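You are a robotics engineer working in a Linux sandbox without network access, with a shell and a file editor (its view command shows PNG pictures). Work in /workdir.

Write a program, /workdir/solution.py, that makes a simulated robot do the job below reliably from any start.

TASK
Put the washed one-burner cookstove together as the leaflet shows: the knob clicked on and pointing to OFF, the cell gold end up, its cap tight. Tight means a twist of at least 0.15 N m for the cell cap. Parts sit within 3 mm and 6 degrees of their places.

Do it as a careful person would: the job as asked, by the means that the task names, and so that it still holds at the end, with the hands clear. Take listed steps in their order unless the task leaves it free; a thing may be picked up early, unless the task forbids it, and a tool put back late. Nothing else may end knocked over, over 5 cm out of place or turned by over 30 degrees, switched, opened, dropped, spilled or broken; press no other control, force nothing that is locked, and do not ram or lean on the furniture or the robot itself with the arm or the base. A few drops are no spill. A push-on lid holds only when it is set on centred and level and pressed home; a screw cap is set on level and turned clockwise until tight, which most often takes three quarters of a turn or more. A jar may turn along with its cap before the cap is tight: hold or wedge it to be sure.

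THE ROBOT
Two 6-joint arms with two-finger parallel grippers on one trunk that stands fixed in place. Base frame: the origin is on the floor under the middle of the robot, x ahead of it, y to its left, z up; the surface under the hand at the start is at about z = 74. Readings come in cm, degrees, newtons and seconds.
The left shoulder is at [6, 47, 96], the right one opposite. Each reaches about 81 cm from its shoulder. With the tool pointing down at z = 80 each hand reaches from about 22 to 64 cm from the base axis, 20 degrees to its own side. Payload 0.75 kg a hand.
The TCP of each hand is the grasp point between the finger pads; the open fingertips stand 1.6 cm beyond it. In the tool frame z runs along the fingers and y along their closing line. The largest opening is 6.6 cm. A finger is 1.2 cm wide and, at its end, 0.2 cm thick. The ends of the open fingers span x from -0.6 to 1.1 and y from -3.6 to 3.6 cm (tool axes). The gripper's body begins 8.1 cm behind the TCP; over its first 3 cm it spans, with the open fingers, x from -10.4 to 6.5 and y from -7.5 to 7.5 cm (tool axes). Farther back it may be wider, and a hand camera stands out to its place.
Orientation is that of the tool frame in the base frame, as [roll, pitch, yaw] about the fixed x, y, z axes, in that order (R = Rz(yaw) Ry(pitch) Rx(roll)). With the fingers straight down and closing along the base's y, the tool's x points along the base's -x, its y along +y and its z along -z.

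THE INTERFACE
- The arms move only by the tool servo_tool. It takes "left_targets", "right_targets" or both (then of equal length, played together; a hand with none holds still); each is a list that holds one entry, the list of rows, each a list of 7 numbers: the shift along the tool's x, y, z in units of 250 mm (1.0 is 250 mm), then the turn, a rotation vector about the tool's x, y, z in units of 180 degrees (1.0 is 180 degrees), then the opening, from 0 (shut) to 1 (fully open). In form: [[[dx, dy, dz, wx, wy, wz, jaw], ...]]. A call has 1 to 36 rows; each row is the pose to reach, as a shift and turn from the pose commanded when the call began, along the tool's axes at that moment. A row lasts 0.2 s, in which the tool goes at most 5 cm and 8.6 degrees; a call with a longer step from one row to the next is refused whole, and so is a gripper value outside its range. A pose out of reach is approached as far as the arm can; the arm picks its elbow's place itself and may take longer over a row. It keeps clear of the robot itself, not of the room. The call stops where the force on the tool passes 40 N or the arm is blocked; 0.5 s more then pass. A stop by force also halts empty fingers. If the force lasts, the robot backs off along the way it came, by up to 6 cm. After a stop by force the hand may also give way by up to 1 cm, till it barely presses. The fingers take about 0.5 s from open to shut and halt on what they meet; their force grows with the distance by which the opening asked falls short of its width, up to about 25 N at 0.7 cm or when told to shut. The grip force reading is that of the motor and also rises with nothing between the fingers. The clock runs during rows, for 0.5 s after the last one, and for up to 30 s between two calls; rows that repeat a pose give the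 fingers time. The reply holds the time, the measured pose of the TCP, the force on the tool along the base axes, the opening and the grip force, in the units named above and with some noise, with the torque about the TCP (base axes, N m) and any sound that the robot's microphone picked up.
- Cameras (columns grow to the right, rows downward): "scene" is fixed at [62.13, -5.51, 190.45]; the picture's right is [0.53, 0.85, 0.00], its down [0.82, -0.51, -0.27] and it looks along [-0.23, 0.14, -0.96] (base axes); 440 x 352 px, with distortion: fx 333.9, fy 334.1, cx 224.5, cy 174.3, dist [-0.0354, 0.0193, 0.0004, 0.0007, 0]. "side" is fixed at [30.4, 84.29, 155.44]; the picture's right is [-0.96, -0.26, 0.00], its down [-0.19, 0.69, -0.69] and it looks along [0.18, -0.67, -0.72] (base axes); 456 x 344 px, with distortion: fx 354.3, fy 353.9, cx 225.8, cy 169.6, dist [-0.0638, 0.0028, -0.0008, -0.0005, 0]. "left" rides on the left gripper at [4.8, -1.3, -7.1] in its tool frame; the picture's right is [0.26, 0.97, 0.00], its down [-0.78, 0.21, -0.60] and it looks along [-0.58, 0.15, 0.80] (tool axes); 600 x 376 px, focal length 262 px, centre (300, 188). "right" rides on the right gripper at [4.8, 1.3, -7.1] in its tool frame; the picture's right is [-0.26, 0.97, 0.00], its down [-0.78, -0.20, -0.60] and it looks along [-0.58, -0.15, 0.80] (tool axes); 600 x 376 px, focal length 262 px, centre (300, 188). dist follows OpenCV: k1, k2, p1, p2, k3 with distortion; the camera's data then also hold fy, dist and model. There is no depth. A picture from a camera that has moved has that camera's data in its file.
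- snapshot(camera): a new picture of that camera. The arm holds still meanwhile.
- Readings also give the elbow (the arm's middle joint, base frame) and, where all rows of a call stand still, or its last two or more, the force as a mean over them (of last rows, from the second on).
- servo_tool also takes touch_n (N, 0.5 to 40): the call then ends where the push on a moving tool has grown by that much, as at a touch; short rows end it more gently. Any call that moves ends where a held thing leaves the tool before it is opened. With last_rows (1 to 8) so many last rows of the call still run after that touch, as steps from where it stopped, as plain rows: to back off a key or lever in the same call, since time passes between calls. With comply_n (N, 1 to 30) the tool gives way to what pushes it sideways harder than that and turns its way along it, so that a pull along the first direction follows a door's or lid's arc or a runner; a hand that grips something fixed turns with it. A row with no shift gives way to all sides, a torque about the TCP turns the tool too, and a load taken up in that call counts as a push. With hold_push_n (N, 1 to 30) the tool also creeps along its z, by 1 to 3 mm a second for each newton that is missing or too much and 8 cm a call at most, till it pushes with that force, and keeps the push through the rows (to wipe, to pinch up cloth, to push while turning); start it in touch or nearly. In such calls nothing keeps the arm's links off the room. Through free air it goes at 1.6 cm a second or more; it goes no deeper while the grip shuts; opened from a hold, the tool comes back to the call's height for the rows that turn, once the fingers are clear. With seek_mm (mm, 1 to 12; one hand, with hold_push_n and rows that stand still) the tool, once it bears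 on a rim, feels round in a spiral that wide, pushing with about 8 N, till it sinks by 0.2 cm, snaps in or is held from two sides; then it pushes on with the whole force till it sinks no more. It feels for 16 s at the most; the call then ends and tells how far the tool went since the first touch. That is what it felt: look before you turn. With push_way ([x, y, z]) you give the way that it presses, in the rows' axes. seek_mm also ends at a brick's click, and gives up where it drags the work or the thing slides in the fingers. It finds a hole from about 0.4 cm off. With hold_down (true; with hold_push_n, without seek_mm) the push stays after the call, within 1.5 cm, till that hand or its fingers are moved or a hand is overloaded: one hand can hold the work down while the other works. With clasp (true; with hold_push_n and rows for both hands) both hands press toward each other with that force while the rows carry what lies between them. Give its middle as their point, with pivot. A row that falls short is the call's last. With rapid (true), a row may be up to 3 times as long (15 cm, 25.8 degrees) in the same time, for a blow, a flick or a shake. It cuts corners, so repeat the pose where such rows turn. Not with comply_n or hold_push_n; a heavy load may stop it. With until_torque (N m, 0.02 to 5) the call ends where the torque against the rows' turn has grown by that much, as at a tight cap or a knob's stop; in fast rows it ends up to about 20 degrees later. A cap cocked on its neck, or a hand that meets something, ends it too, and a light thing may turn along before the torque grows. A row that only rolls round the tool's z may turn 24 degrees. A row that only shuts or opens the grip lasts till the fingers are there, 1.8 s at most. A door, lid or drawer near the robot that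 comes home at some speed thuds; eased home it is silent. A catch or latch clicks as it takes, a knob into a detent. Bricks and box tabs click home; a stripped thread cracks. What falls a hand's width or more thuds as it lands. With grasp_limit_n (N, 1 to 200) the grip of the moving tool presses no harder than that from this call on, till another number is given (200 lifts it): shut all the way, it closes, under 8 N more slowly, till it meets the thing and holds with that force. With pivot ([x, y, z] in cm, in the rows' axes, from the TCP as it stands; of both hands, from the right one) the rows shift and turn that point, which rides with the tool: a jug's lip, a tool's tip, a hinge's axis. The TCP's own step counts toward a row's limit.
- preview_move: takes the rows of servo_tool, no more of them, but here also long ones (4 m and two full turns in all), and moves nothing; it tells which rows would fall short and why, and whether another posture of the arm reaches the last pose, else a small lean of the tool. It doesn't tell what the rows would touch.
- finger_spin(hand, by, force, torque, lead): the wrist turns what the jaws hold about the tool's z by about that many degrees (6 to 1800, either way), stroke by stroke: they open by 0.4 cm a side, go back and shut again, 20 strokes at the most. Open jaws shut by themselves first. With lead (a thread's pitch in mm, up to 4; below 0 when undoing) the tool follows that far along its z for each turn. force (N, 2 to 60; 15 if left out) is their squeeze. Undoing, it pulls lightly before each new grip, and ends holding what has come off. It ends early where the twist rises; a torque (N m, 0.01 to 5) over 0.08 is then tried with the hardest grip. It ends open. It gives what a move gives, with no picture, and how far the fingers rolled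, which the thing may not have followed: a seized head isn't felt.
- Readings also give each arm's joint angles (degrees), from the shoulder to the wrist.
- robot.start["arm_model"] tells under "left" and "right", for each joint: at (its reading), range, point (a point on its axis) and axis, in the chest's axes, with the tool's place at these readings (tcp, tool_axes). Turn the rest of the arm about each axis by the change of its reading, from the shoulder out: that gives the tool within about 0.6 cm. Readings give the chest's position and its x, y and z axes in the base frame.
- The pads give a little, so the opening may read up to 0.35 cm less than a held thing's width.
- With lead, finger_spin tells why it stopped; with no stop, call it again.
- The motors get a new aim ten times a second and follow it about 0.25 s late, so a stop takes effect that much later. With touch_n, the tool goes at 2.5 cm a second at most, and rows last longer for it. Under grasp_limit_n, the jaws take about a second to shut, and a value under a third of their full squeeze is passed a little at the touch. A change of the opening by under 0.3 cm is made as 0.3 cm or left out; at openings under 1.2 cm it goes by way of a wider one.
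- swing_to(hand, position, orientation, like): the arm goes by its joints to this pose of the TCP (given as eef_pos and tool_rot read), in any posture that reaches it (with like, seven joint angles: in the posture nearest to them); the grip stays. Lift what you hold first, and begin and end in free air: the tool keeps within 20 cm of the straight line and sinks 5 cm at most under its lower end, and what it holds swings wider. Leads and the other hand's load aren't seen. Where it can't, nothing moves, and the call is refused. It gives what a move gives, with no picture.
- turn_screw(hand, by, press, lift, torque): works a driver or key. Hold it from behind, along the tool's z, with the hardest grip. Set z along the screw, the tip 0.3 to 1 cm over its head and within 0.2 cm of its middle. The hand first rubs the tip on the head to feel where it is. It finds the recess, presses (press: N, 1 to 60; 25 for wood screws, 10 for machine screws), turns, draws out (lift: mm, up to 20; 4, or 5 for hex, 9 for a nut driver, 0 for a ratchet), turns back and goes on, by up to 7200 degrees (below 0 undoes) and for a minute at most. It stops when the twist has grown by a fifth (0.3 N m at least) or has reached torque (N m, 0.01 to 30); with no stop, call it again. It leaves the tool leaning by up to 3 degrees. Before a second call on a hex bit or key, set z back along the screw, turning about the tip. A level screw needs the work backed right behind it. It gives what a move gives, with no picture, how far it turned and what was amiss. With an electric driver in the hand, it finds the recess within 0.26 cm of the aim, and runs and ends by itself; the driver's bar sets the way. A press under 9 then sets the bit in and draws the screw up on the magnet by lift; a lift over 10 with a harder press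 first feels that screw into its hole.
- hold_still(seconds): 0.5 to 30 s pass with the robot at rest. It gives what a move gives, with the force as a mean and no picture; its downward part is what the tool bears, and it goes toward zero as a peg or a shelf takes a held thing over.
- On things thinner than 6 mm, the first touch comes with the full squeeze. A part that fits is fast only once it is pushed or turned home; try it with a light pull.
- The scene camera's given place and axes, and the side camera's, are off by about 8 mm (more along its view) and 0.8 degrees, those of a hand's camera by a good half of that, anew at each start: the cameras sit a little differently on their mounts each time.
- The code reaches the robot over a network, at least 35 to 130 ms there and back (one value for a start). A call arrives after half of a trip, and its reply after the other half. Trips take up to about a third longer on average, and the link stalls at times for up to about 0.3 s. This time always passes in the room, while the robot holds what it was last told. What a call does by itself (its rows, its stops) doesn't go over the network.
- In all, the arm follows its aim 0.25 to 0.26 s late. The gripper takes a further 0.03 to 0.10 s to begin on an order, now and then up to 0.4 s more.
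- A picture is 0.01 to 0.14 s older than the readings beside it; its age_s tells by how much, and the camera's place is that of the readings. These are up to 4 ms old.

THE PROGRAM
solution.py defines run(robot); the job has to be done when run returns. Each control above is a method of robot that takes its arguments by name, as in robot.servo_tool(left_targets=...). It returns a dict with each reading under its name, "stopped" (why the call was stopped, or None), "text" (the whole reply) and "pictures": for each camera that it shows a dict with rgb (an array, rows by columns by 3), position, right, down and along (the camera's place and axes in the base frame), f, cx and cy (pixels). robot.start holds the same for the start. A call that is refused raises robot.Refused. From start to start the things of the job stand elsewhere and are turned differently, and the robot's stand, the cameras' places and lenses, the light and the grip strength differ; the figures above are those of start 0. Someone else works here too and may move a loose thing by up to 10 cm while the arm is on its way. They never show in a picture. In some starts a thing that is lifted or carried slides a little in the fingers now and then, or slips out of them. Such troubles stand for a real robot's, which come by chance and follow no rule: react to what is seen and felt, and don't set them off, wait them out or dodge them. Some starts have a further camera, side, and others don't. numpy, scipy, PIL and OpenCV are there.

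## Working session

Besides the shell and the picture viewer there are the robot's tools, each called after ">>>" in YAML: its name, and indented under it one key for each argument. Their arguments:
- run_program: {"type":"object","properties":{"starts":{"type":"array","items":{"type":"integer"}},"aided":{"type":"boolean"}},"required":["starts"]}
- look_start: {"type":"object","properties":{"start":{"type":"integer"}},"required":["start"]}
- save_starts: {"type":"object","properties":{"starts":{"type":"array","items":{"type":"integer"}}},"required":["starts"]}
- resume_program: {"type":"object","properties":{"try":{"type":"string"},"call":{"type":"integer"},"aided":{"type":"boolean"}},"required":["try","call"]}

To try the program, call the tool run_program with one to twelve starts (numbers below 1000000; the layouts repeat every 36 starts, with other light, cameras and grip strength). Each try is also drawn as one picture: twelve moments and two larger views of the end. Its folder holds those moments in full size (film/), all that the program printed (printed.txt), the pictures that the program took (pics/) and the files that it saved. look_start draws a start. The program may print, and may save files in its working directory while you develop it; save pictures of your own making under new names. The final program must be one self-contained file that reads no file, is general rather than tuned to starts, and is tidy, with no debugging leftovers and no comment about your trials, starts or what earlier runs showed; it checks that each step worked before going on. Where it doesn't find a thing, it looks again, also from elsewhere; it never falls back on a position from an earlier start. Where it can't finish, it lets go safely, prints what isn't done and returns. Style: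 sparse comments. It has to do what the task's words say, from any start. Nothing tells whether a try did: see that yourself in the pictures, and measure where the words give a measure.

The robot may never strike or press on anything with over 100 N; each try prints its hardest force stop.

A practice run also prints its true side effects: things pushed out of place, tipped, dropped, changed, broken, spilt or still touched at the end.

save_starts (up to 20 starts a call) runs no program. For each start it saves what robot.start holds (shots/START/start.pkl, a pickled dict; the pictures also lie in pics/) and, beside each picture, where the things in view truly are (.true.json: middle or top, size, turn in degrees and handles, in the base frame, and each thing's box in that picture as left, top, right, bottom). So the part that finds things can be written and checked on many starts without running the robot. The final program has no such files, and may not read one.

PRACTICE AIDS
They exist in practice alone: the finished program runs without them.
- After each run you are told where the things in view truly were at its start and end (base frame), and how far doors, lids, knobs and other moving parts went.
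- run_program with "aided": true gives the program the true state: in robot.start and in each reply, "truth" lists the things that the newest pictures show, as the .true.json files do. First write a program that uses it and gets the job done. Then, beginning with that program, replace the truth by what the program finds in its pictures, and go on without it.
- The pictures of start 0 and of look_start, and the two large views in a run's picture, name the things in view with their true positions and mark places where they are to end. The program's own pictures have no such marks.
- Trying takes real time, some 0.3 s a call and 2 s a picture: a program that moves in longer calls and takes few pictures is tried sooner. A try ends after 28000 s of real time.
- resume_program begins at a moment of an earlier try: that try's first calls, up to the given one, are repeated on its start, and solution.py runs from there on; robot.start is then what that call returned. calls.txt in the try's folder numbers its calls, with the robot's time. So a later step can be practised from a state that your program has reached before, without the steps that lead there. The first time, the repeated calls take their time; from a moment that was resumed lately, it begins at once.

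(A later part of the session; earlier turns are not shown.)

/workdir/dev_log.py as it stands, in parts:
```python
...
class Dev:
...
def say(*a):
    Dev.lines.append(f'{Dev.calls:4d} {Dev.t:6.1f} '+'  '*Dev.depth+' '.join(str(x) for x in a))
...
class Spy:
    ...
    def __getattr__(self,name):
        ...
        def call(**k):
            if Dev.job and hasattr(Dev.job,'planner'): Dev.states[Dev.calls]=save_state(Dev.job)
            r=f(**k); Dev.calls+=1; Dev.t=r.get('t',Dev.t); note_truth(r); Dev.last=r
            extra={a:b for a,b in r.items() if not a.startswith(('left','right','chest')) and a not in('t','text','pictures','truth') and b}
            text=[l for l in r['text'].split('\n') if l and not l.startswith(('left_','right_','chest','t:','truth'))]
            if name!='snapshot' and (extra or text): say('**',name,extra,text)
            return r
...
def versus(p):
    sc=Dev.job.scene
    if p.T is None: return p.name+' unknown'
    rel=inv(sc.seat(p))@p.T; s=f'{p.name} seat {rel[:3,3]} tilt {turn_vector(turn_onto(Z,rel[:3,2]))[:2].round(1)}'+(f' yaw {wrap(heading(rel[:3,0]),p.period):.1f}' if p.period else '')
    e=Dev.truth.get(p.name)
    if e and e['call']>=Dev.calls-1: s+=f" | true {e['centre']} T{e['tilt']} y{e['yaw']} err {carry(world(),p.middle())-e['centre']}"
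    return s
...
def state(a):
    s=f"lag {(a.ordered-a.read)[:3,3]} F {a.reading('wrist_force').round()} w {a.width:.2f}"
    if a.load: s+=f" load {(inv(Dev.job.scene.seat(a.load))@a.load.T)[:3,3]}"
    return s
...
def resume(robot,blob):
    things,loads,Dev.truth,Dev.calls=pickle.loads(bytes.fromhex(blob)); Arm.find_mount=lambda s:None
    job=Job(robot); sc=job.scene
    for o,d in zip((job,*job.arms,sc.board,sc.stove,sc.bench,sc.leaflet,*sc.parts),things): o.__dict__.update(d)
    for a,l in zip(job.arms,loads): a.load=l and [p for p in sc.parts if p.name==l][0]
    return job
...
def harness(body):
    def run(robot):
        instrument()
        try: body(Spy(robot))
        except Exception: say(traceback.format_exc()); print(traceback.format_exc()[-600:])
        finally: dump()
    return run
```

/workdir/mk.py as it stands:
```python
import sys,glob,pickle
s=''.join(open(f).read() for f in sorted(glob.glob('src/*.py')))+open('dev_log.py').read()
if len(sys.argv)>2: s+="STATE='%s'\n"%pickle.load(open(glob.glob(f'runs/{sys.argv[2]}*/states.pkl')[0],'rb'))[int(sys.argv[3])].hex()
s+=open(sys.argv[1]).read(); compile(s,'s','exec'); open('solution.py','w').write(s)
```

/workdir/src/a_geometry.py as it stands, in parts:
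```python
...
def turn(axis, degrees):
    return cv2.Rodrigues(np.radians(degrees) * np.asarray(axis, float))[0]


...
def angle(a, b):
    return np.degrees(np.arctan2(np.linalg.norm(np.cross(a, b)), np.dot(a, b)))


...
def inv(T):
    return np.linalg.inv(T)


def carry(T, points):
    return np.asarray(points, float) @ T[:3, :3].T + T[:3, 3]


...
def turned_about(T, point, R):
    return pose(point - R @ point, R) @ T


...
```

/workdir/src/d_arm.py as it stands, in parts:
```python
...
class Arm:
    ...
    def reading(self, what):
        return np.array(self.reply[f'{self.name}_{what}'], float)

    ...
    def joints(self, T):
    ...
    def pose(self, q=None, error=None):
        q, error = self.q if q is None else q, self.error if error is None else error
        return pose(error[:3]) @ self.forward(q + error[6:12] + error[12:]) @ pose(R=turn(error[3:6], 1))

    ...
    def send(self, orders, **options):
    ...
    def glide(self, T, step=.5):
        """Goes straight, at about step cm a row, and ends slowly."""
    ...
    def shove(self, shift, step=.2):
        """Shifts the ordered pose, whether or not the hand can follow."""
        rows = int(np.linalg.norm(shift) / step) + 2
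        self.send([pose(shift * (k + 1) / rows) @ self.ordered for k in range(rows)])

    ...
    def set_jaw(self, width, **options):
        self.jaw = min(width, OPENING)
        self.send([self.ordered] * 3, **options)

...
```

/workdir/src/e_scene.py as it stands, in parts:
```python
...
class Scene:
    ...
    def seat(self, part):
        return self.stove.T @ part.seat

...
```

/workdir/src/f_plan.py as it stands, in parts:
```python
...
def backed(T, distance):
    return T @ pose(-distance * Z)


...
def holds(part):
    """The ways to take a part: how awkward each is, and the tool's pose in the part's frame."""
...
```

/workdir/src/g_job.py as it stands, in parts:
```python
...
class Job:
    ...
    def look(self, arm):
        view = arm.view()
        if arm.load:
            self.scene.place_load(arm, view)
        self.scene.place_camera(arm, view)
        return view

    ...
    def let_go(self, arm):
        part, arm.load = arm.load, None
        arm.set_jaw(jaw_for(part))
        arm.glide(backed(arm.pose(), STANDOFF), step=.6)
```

```bash
cd /workdir && cut -c1-330 runs/017_start4/log.txt | grep -v "> trim\|set_jaw\|  glide\|    shove\|place_load\|  look\|  trim\|  travel"
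```

```text
   1    5.3 ** servo_tool {} ["left joints allow a turn about the tool's z of: [170.0, -170.0]"]
   2    7.7 ** servo_tool {} ["right joints allow a turn about the tool's z of: [160.0, -180.0]"]
   3    8.6 travel right to [ 33.02 -10.84  95.56] tilt 10 miss [ 0.01  0.06  0.5   0.68 -0.55  0.08] lag [-0.03 -0.01  0.22] F [-0. -0.  3.] w 6.59
   4    9.7 ** servo_tool {} ["right joints allow a turn about the tool's z of: [160.0, -180.0]"]
   5    9.7 look #0 right q [48. 30. 67.  2. 94.  9.] cam 0.73 [-0.04 -0.07 -0.22 -0.56 -0.13  0.07]
   6   12.2 ** servo_tool {} ["right joints allow a turn about the tool's z of: [140.0, -200.0]"]
   6   12.2 travel right to [ 29.83 -24.81  95.56] tilt 10 miss [ 0.08  0.08 -0.11 -0.17  0.24 -0.01] lag [-0.02 -0.05  1.09] F [9. 6. 1.] w 6.59
   7   13.4 ** servo_tool {} ["right joints allow a turn about the tool's z of: [140.0, -200.0]"]
   8   13.4 look #1 right q [ 34.   6. 104.   7.  80.  33.] cam 0.70 [-0.26 -0.09  0.12  0.37 -0.15  0.26]
   9   16.8 ** servo_tool {} ["right joints allow a turn about the tool's z of: [220.0, -120.0]"]
   9   16.8 travel right to [ 46.1  -33.77  95.55] tilt 10 miss [-0.19  0.07  0.01 -0.25  0.08 -0.21] lag [ 0.55 -0.14  0.52] F [-10.  -4.  -2.] w 6.59
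  10   17.9 ** servo_tool {} ["right joints allow a turn about the tool's z of: [220.0, -120.0]"]
  11   17.9 look #2 right q [ 19.  25.  76.  -8.  87. -49.] cam 0.80 [-0.02 -0.15  0.02 -1.28 -0.43  0.07]
  12   17.9 move collar right tilt 6 cost 0.1 rest False
  12   17.9 > take collar
  13   20.8   ** servo_tool {} ["right joints allow a turn about the tool's z of: [190.0, -150.0]"]
  14   21.9   ** servo_tool {} ["right joints allow a turn about the tool's z of: [190.0, -150.0]"]
  15   21.9   settle 0.68 collar seat [  2.32 -26.55  -6.35] tilt [-0.  0.] | true [43.5, -27.0, 76.3] T0 y-90.0 err [-0.02 -0.03  0.01]
  16   23.6   ** servo_tool {} ["right joints allow a turn about the tool's z of: [190.0, -150.0]"]
  17   25.4   ** servo_tool {} ["right joints allow a turn about the tool's z of: [190.0, -150.0]"]
  18   26.7   ** servo_tool {} ["right joints allow a turn about the tool's z of: [190.0, -150.0]"]
  19   28.4   ** servo_tool {} ["right joints allow a turn about the tool's z of: [190.0, -150.0]"]
  21   33.0 ** servo_tool {} ["right joints allow a turn about the tool's z of: [160.0, -180.0]"]
  21   33.0 travel right to [38.3   0.6  86.09] tilt 7 miss [-0.05  0.07  0.02  0.14 -0.06  0.1 ] lag [0.09 0.18 0.43] F [2. 3. 2.] w 4.56 load [-0.05  0.07  2.12]
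  22   34.1 ** servo_tool {} ["right joints allow a turn about the tool's z of: [160.0, -180.0]"]
  23   34.1 look #5 right q [52. 50. 50.  0. 75.  8.] cam 0.80 [ 0.01  0.03 -0.04  0.32  0.06  0.03] collar seat [-0.07  0.1   2.05] tilt [0.3 0.1] | true [41.1, -0.4, 84.8] T1 y-89.0 err [-0.03  0.   -0.09]
  24   35.9 ** servo_tool {} ["right joints allow a turn about the tool's z of: [160.0, -180.0]"]
  24   35.9 glide miss [-0.12  0.05 -0.1   0.23  0.22  0.15] lag [0.22 0.13 0.52] F [-1. -2.  2.] w 4.56 load [-0.14  0.06  1.15]
  25   35.9 look #6 right q [52. 50. 51.  0. 73.  8.] cam 0.78 [ 0.03 -0.03  0.01 -0.    0.    0.01] collar seat [-0.12  0.04  1.19] tilt [-0.1  0.6] | true [41.1, -0.5, 83.9] T1 y-89.0 err [-0.09  0.03 -0.05]
  26   37.1   ** servo_tool {} ["right joints allow a turn about the tool's z of: [160.0, -180.0]"]
  26   37.1   shove [ 0.1  -0.02 -0.12] lag [0.26 0.17 0.74] F [4. 5. 3.] w 4.56 load [-0.06 -0.04  0.85]
  27   38.2   ** servo_tool {} ["right joints allow a turn about the tool's z of: [160.0, -180.0]"]
  28   39.4   ** servo_tool {} ["right joints allow a turn about the tool's z of: [160.0, -180.0]"]
  29   40.5   ** servo_tool {} ["right joints allow a turn about the tool's z of: [160.0, -180.0]"]
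  29   40.5 trim miss [ 0.    0.03 -0.02] lag [0.39 0.34 0.89] F [-12. -13.  -0.] w 4.56 load [-0.    0.04  1.03]
  30   41.9 ** servo_tool {} ["right joints allow a turn about the tool's z of: [160.0, -180.0]"]
  30   41.9 shove [-0.   -0.02 -0.45] lag [0.26 0.15 0.58] F [-0. -0.  2.] w 4.56 load [0.13 0.22 0.89]
  31   43.2 ** servo_tool {} ["right joints allow a turn about the tool's z of: [160.0, -180.0]"]
  31   43.2 shove [-0.   -0.   -0.45] lag [0.17 0.06 0.28] F [2. 2. 6.] w 4.56 load [0.22 0.32 0.74]
  32   44.8 ** servo_tool {} ["right joints allow a turn about the tool's z of: [160.0, -180.0]"]
  32   44.8 shove [0.   0.   0.61] lag [0.17 0.06 0.89] F [-5. -7.  5.] w 4.56 load [0.22 0.32 0.74]
  33   44.8 look #7 right q [52. 51. 50.  0. 72.  8.] cam 0.78 [ 0.02 -0.    0.01  0.12  0.04  0.  ] collar seat [0.22 0.31 0.77] tilt [0.1 0.2] | true [41.4, -0.2, 83.5] T2 y-89.0 err [-0.05  0.   -0.07]
  34   46.8 ** servo_tool {} ["right joints allow a turn about the tool's z of: [160.0, -180.0]"]
  35   48.9 ** servo_tool {} ["right joints allow a turn about the tool's z of: [160.0, -180.0]"]
  35   48.9 glide miss [-0.01  0.01  0.11  0.18 -0.09  0.06] lag [0.24 0.46 3.28] F [ 6.  6. -4.] w 6.35
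  36   48.9 look #8 right q [52. 48. 50.  0. 76.  8.] cam 0.79 [ 0.07 -0.03  0.    0.07 -0.03 -0.03]
  36   48.9 DONE 0.43 collar seat [ 0.27  0.34 -0.  ] tilt [-0.  0.] | true [41.5, -0.1, 83.2] T13 y-89.0 err [-0.08 -0.07 -0.54]
  36   48.9 move knob right tilt 10 cost 1.4 rest False
  36   48.9 > take knob
  37   52.7   ** servo_tool {} ["right joints allow a turn about the tool's z of: [160.0, -180.0]"]
  38   53.9   ** servo_tool {} ["right joints allow a turn about the tool's z of: [160.0, -180.0]"]
  39   53.9   settle 0.75 knob seat [35.35  4.61 -7.94] tilt [ 0. -0.] yaw 92.6 | true [45.8, -35.8, 76.6] T0 y3.0 err [ 0.01 -0.05  0.08]
  40   55.8   ** servo_tool {} ["right joints allow a turn about the tool's z of: [160.0, -180.0]"]
  41   56.9     ** servo_tool {} ["right joints allow a turn about the tool's z of: [160.0, -180.0]"]
  42   58.7   ** servo_tool {} ["right joints allow a turn about the tool's z of: [160.0, -180.0]"]
  43   59.9     ** servo_tool {} ["right joints allow a turn about the tool's z of: [160.0, -180.0]"]
  44   61.2   ** servo_tool {} ["right joints allow a turn about the tool's z of: [160.0, -180.0]"]
  45   63.2   ** servo_tool {} ["right joints allow a turn about the tool's z of: [160.0, -180.0]"]
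  47   69.6 ** servo_tool {} ["right joints allow a turn about the tool's z of: [30.0, -310.0]"]
  47   69.6 travel right to [38.18 -0.1  88.65] tilt 10 miss [-0.05  0.14  0.07  0.2  -0.09  0.4 ] lag [-0.06  0.11  0.31] F [3. 3. 3.] w 1.27 load [-0.15 -0.05  2.77]
  48   70.8 ** servo_tool {} ["right joints allow a turn about the tool's z of: [30.0, -310.0]"]
  49   70.8 look #11 right q [ 50.  46.  52.   7.  75. 139.] cam 0.91 [ 0.15  0.02 -0.01  0.02  0.1   0.01] knob seat [-0.16  0.07  2.61] tilt [0.3 0.2] yaw 0.5 | true [41.2, -0.3, 87.3] T0 y-89.0 err [ 0.   -0.05 -0.07]
  50   72.6 ** servo_tool {} ["right joints allow a turn about the tool's z of: [30.0, -310.0]"]
  50   72.6 glide miss [-0.04 -0.04 -0.17  0.09  0.1   0.14] lag [0.18 0.08 0.55] F [2. 3. 3.] w 1.27 load [ 0.04 -0.03  1.68]
  51   72.6 look #12 right q [ 50.  46.  53.   7.  74. 139.] cam 0.90 [ 0.01  0.02  0.01  0.09 -0.09  0.  ] knob seat [ 0.02 -0.02  1.67] tilt [0.1 0.1] yaw 0.2 | true [41.2, -0.5, 86.4] T0 y-89.0 err [-0.08 -0.02 -0.11]
  51   72.6 trim miss [-0.03 -0.01  0.02] lag [0.18 0.08 0.55] F [2. 3. 3.] w 1.27 load [ 0.02 -0.02  1.67]
  52   74.2 ** servo_tool {} ["right joints allow a turn about the tool's z of: [30.0, -310.0]"]
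  52   74.2 shove [ 0.02  0.01 -0.45] lag [0.14 0.01 0.36] F [2. 3. 3.] w 1.27 load [-0.06  0.03  1.41]
  53   75.6 ** servo_tool {} ["right joints allow a turn about the tool's z of: [30.0, -310.0]"]
  53   75.6 shove [-0.01 -0.04 -0.45] lag [0.16 0.07 0.41] F [3. 3. 3.] w 1.27 load [ 0.05 -0.03  0.91]
  54   77.0 ** servo_tool {} ["right joints allow a turn about the tool's z of: [30.0, -310.0]"]
  54   77.0 shove [ 0.02  0.03 -0.45] lag [0.17 0.09 0.3 ] F [0. 1. 4.] w 1.27 load [ 0.05 -0.03  0.57]
  55   78.1 ** servo_tool {} ["right joints allow a turn about the tool's z of: [30.0, -310.0]"]
  55   78.1 shove [ 0.    0.   -0.35] lag [ 0.13  0.04 -0.05] F [1. 0. 7.] w 1.27 load [-0.01  0.01  0.58]
  56   79.7 ** servo_tool {} ["right joints allow a turn about the tool's z of: [30.0, -310.0]"]
  56   79.7 shove [0.   0.   0.61] lag [0.13 0.04 0.57] F [-6. -6.  3.] w 1.27 load [-0.    0.    0.56]
  57   79.7 look #13 right q [ 50.  47.  55.   7.  72. 139.] cam 0.80 [ 0.04  0.01  0.01  0.15 -0.04 -0.08] knob seat [-0.01  0.03  0.58] tilt [0.1 0.1] yaw 0.1 | true [41.2, -0.4, 85.3] T0 y-90.0 err [-0.02 -0.1  -0.1 ]
  58   81.3 ** servo_tool {} ["right joints allow a turn about the tool's z of: [30.0, -310.0]"]
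  58   81.3 shove [-0.  -0.  -0.4] lag [0.14 0.02 0.17] F [-0.  0.  6.] w 1.27 load [-0.03  0.01  0.57]
  59   82.7 ** servo_tool {} ["right joints allow a turn about the tool's z of: [30.0, -310.0]"]
  59   82.7 shove [-0.  -0.  -0.4] lag [ 0.13  0.02 -0.22] F [ 1.  1. 10.] w 1.27 load [-0.03  0.01  0.57]
  60   82.7 look #14 right q [ 50.  47.  55.   8.  72. 139.] cam 0.80 [ 0.02 -0.02  0.01  0.01 -0.01 -0.03] knob seat [-0.02  0.03  0.57] tilt [0.1 0.2] yaw 0.1 | true [41.2, -0.4, 85.3] T0 y-90.0 err [-0.01 -0.11 -0.11]
  61   84.4 ** servo_tool {} ["right joints allow a turn about the tool's z of: [30.0, -310.0]"]
  61   84.4 shove [-0.  -0.  -0.4] lag [ 0.1   0.01 -0.58] F [ 3.  2. 18.] w 1.27 load [-0.03  0.06  0.54]
  62   85.8 ** servo_tool {} ["right joints allow a turn about the tool's z of: [30.0, -310.0]"]
  62   85.8 shove [-0.  -0.  -0.4] lag [ 0.09  0.   -0.97] F [ 1. -1. 20.] w 1.27 load [-0.05  0.06  0.53]
  63   85.8 look #15 right q [ 50.  47.  55.   8.  71. 139.] cam 0.82 [ 0.02 -0.01  0.01  0.06  0.03 -0.01] knob seat [-0.03  0.06  0.55] tilt [ 0.1 -0.2] yaw 0.1 | true [41.2, -0.4, 85.3] T1 y-90.0 err [ 0.02 -0.08 -0.13]
  64   87.4 ** servo_tool {} ["right joints allow a turn about the tool's z of: [30.0, -310.0]"]
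  64   87.4 shove [-0.  -0.  -0.4] lag [ 0.08  0.   -1.36] F [-1. -2. 23.] w 1.27 load [-0.04  0.07  0.54]
  65   88.8 ** servo_tool {} ["right joints allow a turn about the tool's z of: [30.0, -310.0]"]
  65   88.8 shove [-0.  -0.  -0.4] lag [ 0.07 -0.01 -1.76] F [-5. -7. 24.] w 1.27 load [-0.05  0.07  0.55]
  66   88.8 look #16 right q [ 50.  46.  56.   8.  70. 138.] cam 0.83 [ 0.   -0.01 -0.    0.03  0.05  0.01] knob seat [-0.01  0.06  0.55] tilt [ 0.2 -0.7] yaw 0.1 | true [41.2, -0.4, 85.3] T1 y-90.0 err [ 0.03 -0.09 -0.13]
  67   90.4 ** servo_tool {} ["right joints allow a turn about the tool's z of: [30.0, -310.0]"]
  67   90.4 shove [-0.  -0.  -0.4] lag [ 0.06 -0.01 -2.15] F [ -9. -13.  26.] w 1.27 load [-0.02  0.07  0.54]
  68   91.7 ** servo_tool {} ["right joints allow a turn about the tool's z of: [30.0, -310.0]"]
  68   91.7 shove [-0.  -0.  -0.4] lag [ 0.04 -0.02 -2.55] F [-6. -9. 32.] w 1.27 load [-0.03  0.08  0.54]
  69   91.7 look #17 right q [ 50.  46.  56.   8.  70. 138.] cam 0.83 [ 0.01 -0.02  0.02  0.05  0.   -0.02] knob seat [-0.    0.08  0.56] tilt [ 0.2 -0.7] yaw 0.1 | true [41.3, -0.4, 85.3] T1 y-90.0 err [-0.05 -0.09 -0.12]
  70   96.2 ** servo_tool {} ["right joints allow a turn about the tool's z of: [30.0, -310.0]"]
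  70   96.2 shove [0.   0.   3.35] lag [0.13 0.04 0.89] F [-8. -8. -4.] w 1.27 load [ 0.1  -0.06  0.45]
  71   96.2 look #18 right q [ 50.  47.  55.   8.  72. 138.] cam 0.69 [ 0.05 -0.   -0.02  0.   -0.1  -0.05] knob seat [0.1  0.01 0.43] tilt [-0.4 -1.5] yaw -0.0 | true [41.2, -0.5, 85.1] T2 y-90.0 err [-0.01 -0.07 -0.05]
  72   98.1 ** servo_tool {} ["right joints allow a turn about the tool's z of: [30.0, -310.0]"]
  73  100.3 ** servo_tool {} ["right joints allow a turn about the tool's z of: [30.0, -310.0]"]
  73  100.3 glide miss [ 0.02  0.02  0.08 -0.23  0.22 -0.01] lag [0.41 0.2  3.22] F [ 2.  1. -5.] w 2.75
  74  100.3 look #19 right q [ 49.  44.  53.   8.  77. 139.] cam 0.85 [ 0.02 -0.02 -0.04 -0.19 -0.13  0.06]
  74  100.3 DONE 0.7 knob seat [0.   0.03 0.  ] tilt [0. 0.] yaw 1.4 | true [41.3, -0.4, 84.7] T0 y-90.0 err [-0.11 -0.12 -0.08]
  74  100.3 move cell right tilt 0 cost 0.0 rest False
  74  100.3 > take cell
  75  105.5   ** servo_tool {} ["right joints allow a turn about the tool's z of: [180.0, -160.0]"]
  76  106.7   ** servo_tool {} ["right joints allow a turn about the tool's z of: [180.0, -160.0]"]
  77  106.7   settle 0.69 cell seat [ -5.05 -21.53  -4.16] tilt [ 0. -0.] | true [36.1, -36.0, 77.7] T0 y117.0 err [ 0.04 -0.05  0.04]
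  78  108.6   ** servo_tool {} ["right joints allow a turn about the tool's z of: [180.0, -160.0]"]
  79  110.6   ** servo_tool {} ["right joints allow a turn about the tool's z of: [180.0, -160.0]"]
  80  112.0   ** servo_tool {} ["right joints allow a turn about the tool's z of: [180.0, -160.0]"]
  81  114.1   ** servo_tool {} ["right joints allow a turn about the tool's z of: [180.0, -160.0]"]
  83  118.1 ** servo_tool {} ["right joints allow a turn about the tool's z of: [170.0, -170.0]"]
  83  118.1 travel right to [ 38.44 -13.23  89.98] tilt 0 miss [-0.02 -0.25 -0.   -0.39 -0.    0.11] lag [0.07 0.37 0.27] F [-3. -3.  1.] w 2.51 load [-0.02 -0.28  5.3 ]
  84  119.2 ** servo_tool {} ["right joints allow a turn about the tool's z of: [170.0, -170.0]"]
  85  119.2 look #22 right q [42. 30. 78.  1. 73. -2.] cam 0.83 [ 0.02 -0.02 -0.06 -0.03  0.06  0.01] cell seat [-0.04 -0.29  5.2 ] tilt [-0.5  0.2] | true [41.2, -14.7, 87.1] T0 y135.0 err [-0.08 -0.08 -0.  ]
  86  121.1 ** servo_tool {} ["right joints allow a turn about the tool's z of: [170.0, -170.0]"]
  86  121.1 glide miss [-0.05  0.09  0.06 -0.33  0.07  0.22] lag [0.02 0.09 0.18] F [2. 1. 4.] w 2.51 load [-0.05  0.05  4.51]
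  87  121.1 look #23 right q [42. 30. 79.  1. 72. -2.] cam 0.80 [-0.01  0.01  0.01  0.06 -0.01 -0.01] cell seat [-0.06  0.06  4.53] tilt [-0.3  0.1] | true [41.1, -14.4, 86.4] T0 y135.0 err [-0.   -0.03  0.03]
  88  122.6   ** servo_tool {} ["right joints allow a turn about the tool's z of: [170.0, -170.0]"]
  88  122.6   shove [ 0.07 -0.06 -0.25] lag [0.11 0.07 0.26] F [2. 2. 2.] w 2.51 load [-0.09  0.02  4.2 ]
  89  123.8   ** servo_tool {} ["right joints allow a turn about the tool's z of: [170.0, -170.0]"]
  90  124.9   ** servo_tool {} ["right joints allow a turn about the tool's z of: [170.0, -170.0]"]
  91  126.1   ** servo_tool {} ["right joints allow a turn about the tool's z of: [170.0, -170.0]"]
  92  127.2   ** servo_tool {} ["right joints allow a turn about the tool's z of: [170.0, -170.0]"]
  93  128.4   ** servo_tool {} ["right joints allow a turn about the tool's z of: [170.0, -170.0]"]
  94  129.6   ** servo_tool {} ["right joints allow a turn about the tool's z of: [170.0, -170.0]"]
  94  129.6 trim miss [ 0.06  0.02 -0.05] lag [0.26 0.23 0.84] F [-5. -3. -1.] w 2.51 load [0.07 0.01 4.2 ]
  95  130.9 ** servo_tool {} ["right joints allow a turn about the tool's z of: [170.0, -170.0]"]
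  95  130.9 shove [-0.03 -0.01 -0.45] lag [0.15 0.17 0.47] F [-3. -4.  0.] w 2.51 load [0.15 0.07 4.13]
  96  132.3 ** servo_tool {} ["right joints allow a turn about the tool's z of: [170.0, -170.0]"]
  96  132.3 shove [-0.   -0.   -0.45] lag [0.15 0.17 0.32] F [-3. -3.  2.] w 2.51 load [0.13 0.05 3.83]
  97  133.6 ** servo_tool {} ["right joints allow a turn about the tool's z of: [170.0, -170.0]"]
  97  133.6 shove [-0.   -0.   -0.45] lag [0.13 0.12 0.22] F [ 0. -0.  4.] w 2.51 load [0.16 0.12 3.48]
  98  135.2 ** servo_tool {} ["right joints allow a turn about the tool's z of: [170.0, -170.0]"]
  98  135.2 shove [0.   0.   0.63] lag [0.18 0.15 0.89] F [-1. -1. -1.] w 2.51 load [0.1  0.07 3.44]
  99  135.2 look #24 right q [42. 31. 79.  1. 71. -2.] cam 0.80 [-0.01 -0.02 -0.02 -0.01  0.02  0.09] cell seat [ 0.04 -0.    3.44] tilt [-0.9  0.7] | true [41.3, -14.4, 85.3] T2 y135.0 err [-0.07 -0.06  0.04]
 100  137.6 ** servo_tool {} ["right joints allow a turn about the tool's z of: [170.0, -170.0]"]
 101  139.8 ** servo_tool {} ["right joints allow a turn about the tool's z of: [170.0, -170.0]"]
 101  139.8 glide miss [-0.06 -0.09 -0.11 -0.09  0.19  0.01] lag [0.39 0.38 2.7 ] F [-1. -1. -6.] w 4.10
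 102  139.8 look #25 right q [42. 29. 76.  1. 76. -2.] cam 0.81 [-0.02  0.01 -0.01 -0.02 -0.04  0.02]
 102  139.8 DONE 0.69 cell seat [-0.04 -0.03  0.  ] tilt [ 0. -0.] | true [41.2, -14.5, 81.9] T0 y145.0 err [-0.08 -0.03  0.  ]
 102  139.8 move cap right tilt 0 cost 0.0 rest False
 102  139.8 > take cap
 103  142.7   ** servo_tool {} ["right joints allow a turn about the tool's z of: [180.0, -170.0]"]
 104  143.9   ** servo_tool {} ["right joints allow a turn about the tool's z of: [180.0, -170.0]"]
 105  143.9   settle 0.57 cap seat [ -7.61 -14.94  -7.46] tilt [-0.  0.] | true [33.6, -29.3, 76.4] T0 y81.0 err [-0.06 -0.14  0.12]
 106  145.9   ** servo_tool {} ["right joints allow a turn about the tool's z of: [180.0, -170.0]"]
 107  147.0     ** servo_tool {} ["right joints allow a turn about the tool's z of: [180.0, -170.0]"]
 108  148.8   ** servo_tool {} ["right joints allow a turn about the tool's z of: [180.0, -170.0]"]
 109  149.8     ** servo_tool {} ["right joints allow a turn about the tool's z of: [180.0, -170.0]"]
 110  151.2   ** servo_tool {} ["right joints allow a turn about the tool's z of: [180.0, -170.0]"]
 111  153.1   ** servo_tool {} ["right joints allow a turn about the tool's z of: [180.0, -170.0]"]
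 113  156.9 ** servo_tool {} ["right joints allow a turn about the tool's z of: [170.0, -170.0]"]
 113  156.9 travel right to [ 38.33 -13.32  87.9 ] tilt 0 miss [-0.14  0.04 -0.06 -0.41  0.51 -0.13] lag [0.16 0.16 0.25] F [-3. -4.  2.] w 3.89 load [-0.16  0.02  2.85]
 114  158.1 ** servo_tool {} ["right joints allow a turn about the tool's z of: [170.0, -170.0]"]
 115  158.1 look #28 right q [42. 31. 80.  1. 71. -2.] cam 0.77 [ 0.04 -0.01 -0.07  0.08 -0.04  0.02] cap seat [-0.12  0.    2.76] tilt [-0.1  0.1] | true [41.1, -14.5, 86.7] T1 y90.0 err [-0.08  0.02  0.04]
 116  160.0 ** servo_tool {} ["right joints allow a turn about the tool's z of: [170.0, -170.0]"]
 116  160.0 glide miss [ 0.1   0.02  0.04  0.05  0.19 -0.11] lag [ 0.04 -0.01  0.16] F [1. 2. 3.] w 3.89 load [0.1  0.02 2.09]
 117  160.0 look #29 right q [42. 32. 79.  1. 70. -2.] cam 0.78 [-0.02  0.01 -0.01  0.06 -0.01  0.03] cap seat [0.07 0.03 2.09] tilt [ 0.2 -0.1] | true [41.3, -14.4, 86.1] T1 y90.0 err [-0.09 -0.06 -0.03]
 118  161.5   ** servo_tool {} ["right joints allow a turn about the tool's z of: [170.0, -170.0]"]
 118  161.5   shove [-0.06 -0.04 -0.22] lag [0.05 0.01 0.13] F [2. 2. 4.] w 3.89 load [-0.   -0.03  1.91]
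 118  161.5 trim miss [-0.   -0.02  0.06] lag [0.05 0.01 0.13] F [2. 2. 4.] w 3.89 load [-0.   -0.03  1.91]
 119  162.9 ** servo_tool {} ["right joints allow a turn about the tool's z of: [170.0, -170.0]"]
 119  162.9 shove [ 0.    0.01 -0.45] lag [0.05 0.05 0.16] F [1. 2. 3.] w 3.89 load [-0.   -0.05  1.44]
 120  164.2 ** servo_tool {} ["right joints allow a turn about the tool's z of: [170.0, -170.0]"]
 120  164.2 shove [ 0.    0.02 -0.45] lag [0.05 0.08 0.1 ] F [1. 2. 4.] w 3.89 load [ 0.01 -0.06  1.05]
 121  165.8 ** servo_tool {} ["right joints allow a turn about the tool's z of: [170.0, -170.0]"]
 121  165.8 shove [-0.    0.03 -0.75] lag [0.04 0.06 0.17] F [2. 2. 4.] w 3.89 load [-0.   -0.02  0.24]
 122  166.9 ** servo_tool {} ["right joints allow a turn about the tool's z of: [170.0, -170.0]"]
 122  166.9 shove [ 0.    0.   -0.35] lag [ 0.04  0.05 -0.18] F [0. 0. 8.] w 3.89 load [ 0.01 -0.01  0.24]
 123  168.1 ** servo_tool {} ["right joints allow a turn about the tool's z of: [170.0, -170.0]"]
 123  168.1 shove [-0.   -0.   -0.35] lag [ 0.02  0.05 -0.52] F [-1. -2. 16.] w 3.89 load [ 0.03 -0.    0.23]
 124  169.7 ** servo_tool {} ["right joints allow a turn about the tool's z of: [170.0, -170.0]"]
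 124  169.7 shove [0.  0.  0.7] lag [0.03 0.05 0.18] F [ 2.  2. 13.] w 3.89 load [ 0.02 -0.    0.24]
 125  169.7 look #30 right q [42. 34. 81.  1. 67. -2.] cam 0.78 [-0.02  0.01 -0.04  0.08  0.07  0.06] cap seat [0.   0.01 0.2 ] tilt [ 0.6 -0.5] | true [41.2, -14.5, 84.2] T0 y90.0 err [-0.06  0.02 -0.02]
 126  171.2 ** servo_tool {} ["right joints allow a turn about the tool's z of: [170.0, -170.0]"]
 126  171.2 shove [-0.  -0.  -0.3] lag [ 0.03  0.06 -0.12] F [ 5.  4. 14.] w 3.89 load [ 0.   -0.01  0.21]
 127  204.8 ** finger_spin {'fingers rolled': 180.0, 'strokes': 5} ['fingers rolled: 180.0', 'strokes: 5']
 128  204.8 look #31 right q [ 42.  32.  81.   1.  68. 124.] cam 0.90 [ 0.05  0.07 -0.   -0.07 -0.29  0.05]
 128  204.8 cap seat [-0.13  0.43  1.11] tilt [-1.6  1.3] | true [41.2, -14.5, 84.0] T0 y-89.0 err [-0.14  0.45  1.09]
 129  276.7 ** finger_spin {'fingers rolled': 127.0, 'strokes': 4} ['fingers rolled: 127.0', 'strokes: 4']
 130  276.7 look #32 right q [ 41.  35.  82.   2.  66. 151.] cam 0.61 [ 0.01 -0.02 -0.03 -0.11 -0.06  0.16]
 130  276.7 cap seat [-0.12  0.43  1.11] tilt [-1.6  1.3] | true [41.2, -14.5, 83.9] T0 y141.0 err [-0.14  0.45  1.19]
 131  313.0 ** finger_spin {'fingers rolled': 180.0, 'strokes': 2} ['fingers rolled: 180.0', 'strokes: 2']
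 132  313.0 look #33 right q [ 41.  33.  84.   2.  67. 152.] cam 0.69 [ 0.01  0.04  0.04 -0.01 -0.1  -0.12]
 132  313.0 cap seat [-0.12  0.45  1.11] tilt [-1.6  1.3] | true [41.2, -14.5, 83.8] T0 y-39.0 err [-0.14  0.45  1.29]
 133  346.2 ** finger_spin {'fingers rolled': 180.0, 'strokes': 3} ['fingers rolled: 180.0', 'strokes: 3']
 134  346.2 look #34 right q [ 41.  33.  84.   3.  65. 150.] cam 0.30 [0. 0. 0. 0. 0. 0.]
 134  346.2 cap seat [-0.12  0.45  1.11] tilt [-1.6  1.3] | true [41.0, -15.3, 83.6] T0 y153.0 err [0.06 1.25 1.49]
 135  378.8 ** finger_spin {'stopped': 'the force on the tool changed by as much as was asked; the commanded pose is now the measured one'} ['stopped: the force on the tool changed by as much as was asked; the commanded pose is now the measured one', 'fingers rolled: 0.0', 'strokes: 0']
 136  378.8 look #35 right q [ 41.  34.  83.   3.  66. 138.] cam 0.49 [ 0.11 -0.2  -0.3  -0.31  0.05 -0.44]
 136  378.8 cap seat [-0.09  0.46  1.11] tilt [-1.6  1.3] | true [41.0, -15.3, 83.6] T0 y152.0 err [0.06 1.25 1.49]
```

```bash
cd /workdir && sed -i "s/('left_','right_','chest','t:','truth')/('left_','right_','chest','t:','truth','left joints allow','right joints allow')/" dev_log.py && cat > dev_b.py <<'E'
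def body(robot):
    job=resume(robot,STATE); sc=job.scene; arm=job.arms[1]; part=sc.parts[6]
    sc.parts[5].T=sc.seat(sc.parts[5])
    job.look(arm); say(versus(part)); say(versus(sc.parts[5]))
    hold=holds(part)[9][1]
    tool=part.T@hold
    if angle(tool[:3,0],arm.pose()[:3,0])>90: tool=part.T@pose(R=turn(Z,180))@hold
    arm.glide(backed(tool,.2)); arm.set_jaw(0)
    arm.load,arm.grip=part,inv(arm.pose())@part.T; part.fitted=False
    job.look(arm)
    for k in range(14):
        arm.shove(-.3*Z)
        if k%2: job.look(arm)
        if arm.reading('wrist_force')[2]>33 or 'click' in arm.reply['text']: break
    job.look(arm)
    arm.shove(Z*(.5-(arm.ordered-arm.read)[2,3])); job.look(arm)
    job.let_go(arm); job.look(arm); say(versus(part))
run=harness(body)
E
python3 mk.py dev_b.py 017 74
```

```text
(no output)
```

>>> resume_program:
  try: "017_start4"
  call: 74
  aided: true

```text
start 4: the program ran to its end; ended at 122 s after 23 calls; force stops 1, the hardest at 49 N; side effects: gs knob is still touched; picture: runs/018_start4/film.png
truly, at the start (base frame, cm): drip dish middle [59.6, -34.1, 76.0], turned 85.0 degrees; mixing tube middle [39.0, 12.5, 78.1], turned -90.0 degrees; brass burner ring middle [34.4, 27.2, 76.2], turned 48.0 degrees; burner top middle [43.0, 32.1, 76.1], turned 74.0 degrees; pan support middle [55.5, 19.0, 78.7], turned -90.0 degrees; knob collar middle [43.5, -27.0, 76.3], turned -90.0 degrees; igniter cell middle [36.1, -36.0, 77.7], turned 117.0 degrees; burner knob middle [45.8, -35.8, 76.6], turned 3.0 degrees; cell cap middle [33.6, -29.3, 76.4], turned 81.0 degrees; one-burner stove body middle [51.2, -8.2, 79.9], turned -90.0 degrees; burner parts board middle [50.0, -7.0, 75.7], turned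 -90.0 degrees
truly, at the end (base frame, cm): drip dish middle [59.6, -34.1, 76.0], turned 85.0 degrees; mixing tube middle [39.0, 12.6, 78.1], turned -90.0 degrees; brass burner ring middle [34.4, 27.3, 76.2], turned 48.0 degrees; burner top middle [43.0, 32.2, 76.1], turned 74.0 degrees; pan support middle [55.5, 19.1, 78.7], turned -90.0 degrees; knob collar middle [41.3, -0.5, 82.6], turned -87.0 degrees; igniter cell middle [36.1, -35.9, 77.7], turned 117.0 degrees; burner knob middle [41.3, -0.4, 84.5], turned -89.0 degrees; cell cap middle [33.6, -29.2, 76.4], turned 81.0 degrees; one-burner stove body middle [51.3, -8.2, 79.9], turned -90.0 degrees; burner parts board middle [50.1, -6.9, 75.7], turned -90.0 degrees; burner leaflet middle [83.7, 3.4, 87.3], turned -74.0 degrees
py", line 648, in shove
    self.send([pose(shift * (k + 1) / rows) @ self.ordered for k in range(rows)])
    ~~~~~~~~~^^^^^^^^^^^^^^^^^^^^^^^^^^^^^^^^^^^^^^^^^^^^^^^^^^^^^^^^^^^^^^^^^^^^
  File "solution.py", line 1242, in send2
    q0,o0=a.q,a.joints(a.ordered); send(a,orders,**k)
                                   ~~~~^^^^^^^^^^^^^^
  File "solution.py", line 604, in send
    raise Setback(self.reply['stopped'])
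<run_path>.Setback: stopped in row 3 (right hand): the force on the tool passed its limit at 49 N (the readings are from after the stop); the commanded pose is now the measured one
```

```bash
cd /workdir && cut -c1-330 runs/018_start4/log.txt | grep -v "> trim\|  glide\|    shove\|place_load\|  look\|  trim\|  travel" | head -32
```

```text
  75    0.0 look #0 right q [ 49.  44.  53.   8.  77. 139.] cam 0.81 [-0.03  0.02  0.01 -0.03 -0.05  0.01]
  75    0.0 knob seat [0.   0.03 0.  ] tilt [0. 0.] yaw 1.4 | true [41.3, -0.4, 84.7] T0 y-90.0 err [-0.12 -0.1  -0.08]
  75    0.0 collar seat [0. 0. 0.] tilt [0. 0.] | true [41.2, -0.5, 82.6] T0 y-87.0 err [-0.06  0.    0.06]
  76  103.1 glide miss [-0.01 -0.02  0.05 -0.03  0.01  0.  ] lag [-0.06  0.28  0.42] F [-0. -1.  2.] w 4.67
  77  104.5 set_jaw 0.0 lag [-0.06  0.24  0.62] F [5. 5. 5.] w 1.27
  78  104.5 look #1 right q [ 50.  48.  55.   8.  72. 137.] cam 0.76 [-0.01  0.08  0.03  0.08 -0.11  0.02] knob seat [-0.05  0.01  0.03] tilt [0.3 0.2] yaw 1.3 | true [41.2, -0.4, 84.7] T0 y-89.0 err [-0.07 -0.02 -0.05]
  79  106.1 shove [-0.  -0.  -0.3] lag [-0.09  0.24  0.34] F [ 7.  8. 12.] w 1.27 load [-0.05  0.03  0.01]
  80  107.2 shove [-0.  -0.  -0.3] lag [-0.09  0.24  0.04] F [ 5.  5. 14.] w 1.27 load [-0.05  0.03  0.01]
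  81  107.2 look #2 right q [ 49.  47.  55.   8.  71. 137.] cam 0.76 [-0.02  0.05  0.01  0.02 -0.11 -0.01] knob seat [-0.06  0.03 -0.01] tilt [0.6 0.6] yaw 1.1 | true [41.2, -0.4, 84.6] T0 y-89.0 err [-0.07  0.03  0.01]
  82  108.8 shove [-0.  -0.  -0.3] lag [-0.1   0.24 -0.26] F [ 2.  1. 14.] w 1.27 load [-0.05  0.04 -0.01]
  83  109.9 shove [-0.  -0.  -0.3] lag [-0.11  0.22 -0.54] F [ 3. -1. 19.] w 1.27 load [-0.07  0.04 -0.03]
  84  109.9 look #3 right q [ 49.  47.  55.   8.  71. 136.] cam 0.76 [-0.02  0.05  0.01  0.02 -0.09 -0.03] knob seat [-0.05  0.03 -0.06] tilt [0.6 0.4] yaw 1.2 | true [41.3, -0.4, 84.6] T0 y-89.0 err [-0.17  0.07 -0.04]
  85  111.3 shove [-0.  -0.  -0.3] lag [-0.13  0.23 -0.84] F [-11. -16.  17.] w 1.27 load [-0.03  0.05 -0.07]
  86  112.5 shove [-0.  -0.  -0.3] lag [-0.13  0.23 -1.14] F [-4. -8. 18.] w 1.27 load [-0.02  0.05 -0.07]
  87  112.5 look #4 right q [ 49.  47.  55.   8.  71. 136.] cam 0.76 [-0.04  0.07 -0.01  0.04 -0.04  0.01] knob seat [-0.06  0.02 -0.09] tilt [0.7 0.4] yaw 1.2 | true [41.3, -0.4, 84.6] T0 y-89.0 err [-0.19  0.1  -0.07]
  88  114.0 shove [-0.  -0.  -0.3] lag [-0.14  0.22 -1.44] F [ -8. -13.  20.] w 1.27 load [-0.06  0.03 -0.09]
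  89  115.2 shove [-0.  -0.  -0.3] lag [-0.16  0.2  -1.7 ] F [-3. -6. 26.] w 1.27 load [-0.07  0.06 -0.12]
  90  115.2 look #5 right q [ 49.  47.  56.   8.  70. 136.] cam 0.77 [-0.03  0.05  0.01 -0.02 -0.13 -0.04] knob seat [-0.04  0.03 -0.12] tilt [ 0.8 -0.1] yaw 1.1 | true [41.3, -0.4, 84.6] T1 y-89.0 err [-0.18  0.14 -0.1 ]
  91  116.6 ** servo_tool {'heard': 'snap'} ['heard: snap']
  91  116.6 shove [-0.  -0.  -0.3] lag [-0.15  0.19 -1.91] F [-11. -16.  25.] w 1.27 load [-0.03  0.03 -0.21]
  92  117.7 shove [-0.  -0.  -0.3] lag [-0.15  0.16 -2.16] F [ -5. -10.  29.] w 1.27 load [-0.06  0.04 -0.25]
  93  117.7 look #6 right q [ 49.  47.  56.   8.  70. 136.] cam 0.76 [-0.04  0.04 -0.02 -0.02 -0.06  0.03] knob seat [-0.   -0.   -0.23] tilt [ 0.9 -0.3] yaw 1.2 | true [41.3, -0.4, 84.5] T1 y-89.0 err [-0.11  0.24 -0.11]
  94  119.1 shove [-0.  -0.  -0.3] lag [-0.16  0.15 -2.46] F [-10. -15.  28.] w 1.27 load [ 0.01  0.02 -0.23]
  95  120.3 shove [-0.  -0.  -0.3] lag [-0.15  0.15 -2.73] F [-10. -16.  30.] w 1.27 load [ 0.02  0.01 -0.26]
  96  120.3 look #7 right q [ 49.  47.  56.   8.  70. 136.] cam 0.77 [-0.01  0.05  0.02  0.02 -0.13  0.04] knob seat [ 0.   -0.   -0.22] tilt [ 0.8 -0.4] yaw 1.3 | true [41.3, -0.4, 84.5] T1 y-89.0 err [-0.11  0.27 -0.1 ]
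  97  121.6 ** servo_tool {'stopped': 'stopped in row 3 (right hand): the force on the tool passed its limit at 49 N (the readings are from after the stop); the commanded pose is now the measured one', 'stops so far': '1, the hardest at 49 N', 'stopped in row 3 (right hand)': 'the force on the tool passed its limit at 49 N (the 
  97  121.6 !! Setback shove stopped in row 3 (right hand): the force on the tool passed its limit at 49 N (the readings are from after the stop); the commanded pose is now the measured one
  97  121.6 Traceback (most recent call last):
  File "solution.py", line 1276, in run
    try: body(Spy(robot))
         ~~~~^^^^^^^^^^^^
  File "solution.py", line 1292, in body
```

```bash
cd /workdir && cat > dev_b.py <<'E'
def body(robot):
    job=resume(robot,STATE); sc=job.scene; arm=job.arms[1]; part=sc.parts[8]
    def spin(by,step,**k):
        M=arm.ordered@inv(arm.pose()); c=carry(M,sc.seat(part)[:3,3]); ax=M[:3,2]; n=int(abs(by)/step-1e-6)+1
        arm.send([turned_about(arm.ordered,c,turn(ax,-by*(i+1)/n)) for i in range(n)],**k)
        say(by,arm.q[5].round(1),arm.joints(arm.ordered)-arm.q,arm.reading('moment'),state(arm))
    arm.load=None
    def see(): job.look(arm); say(versus(part),Dev.truth['stove']['centre'],Dev.truth['stove']['yaw'])
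    part.T=sc.seat(part)
    spin(150,8); see()
    arm.set_jaw(5.5); spin(-300,8); arm.shove(-.2*Z); arm.set_jaw(0); see()
    spin(300,8,until_torque=.3); see()
    arm.set_jaw(5.5); spin(-300,8); arm.shove(-.2*Z); arm.set_jaw(0); see()
    spin(120,8)
    n=0
    for k in range(40):
        spin(4,2)
        if k%5==0: see()
        if (arm.joints(arm.ordered)-arm.q)[5]>1.2:
            see(); n+=1
            if n>5: break
    arm.set_jaw(5.5); see()
run=harness(body)
E
python3 mk.py dev_b.py 017 125
```

```text
(no output)
```

>>> resume_program:
  try: "017_start4"
  call: 125
  aided: true

```text
start 4: the program ran to its end; ended at 256 s after 69 calls; force stops 0; side effects: none; picture: runs/019_start4/film.png
truly, at the start (base frame, cm): drip dish middle [59.6, -34.1, 76.0], turned 85.0 degrees; mixing tube middle [39.0, 12.5, 78.1], turned -90.0 degrees; brass burner ring middle [34.4, 27.2, 76.2], turned 48.0 degrees; burner top middle [43.0, 32.1, 76.1], turned 74.0 degrees; pan support middle [55.5, 19.0, 78.7], turned -90.0 degrees; knob collar middle [43.5, -27.0, 76.3], turned -90.0 degrees; igniter cell middle [36.1, -36.0, 77.7], turned 117.0 degrees; burner knob middle [45.8, -35.8, 76.6], turned 3.0 degrees; cell cap middle [33.6, -29.3, 76.4], turned 81.0 degrees; one-burner stove body middle [51.2, -8.2, 79.9], turned -90.0 degrees; burner parts board middle [50.0, -7.0, 75.7], turned -90.0 degrees
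truly, at the end (base frame, cm): drip dish middle [59.6, -34.1, 76.0], turned 85.0 degrees; mixing tube middle [39.0, 12.5, 78.1], turned -90.0 degrees; brass burner ring middle [34.4, 27.2, 76.2], turned 48.0 degrees; burner top middle [43.0, 32.1, 76.1], turned 74.0 degrees; pan support middle [55.5, 19.0, 78.7], turned -90.0 degrees; knob collar middle [41.1, -0.6, 82.6], turned -87.0 degrees; igniter cell middle [41.1, -14.6, 81.9], turned 145.0 degrees; burner knob middle [41.2, -0.6, 84.7], turned -90.0 degrees; cell cap middle [41.2, -14.6, 83.6], turned 82.0 degrees; one-burner stove body middle [51.1, -8.3, 79.9], turned -90.0 degrees; burner parts board middle [50.0, -7.0, 75.7], turned -90.0 degrees
```

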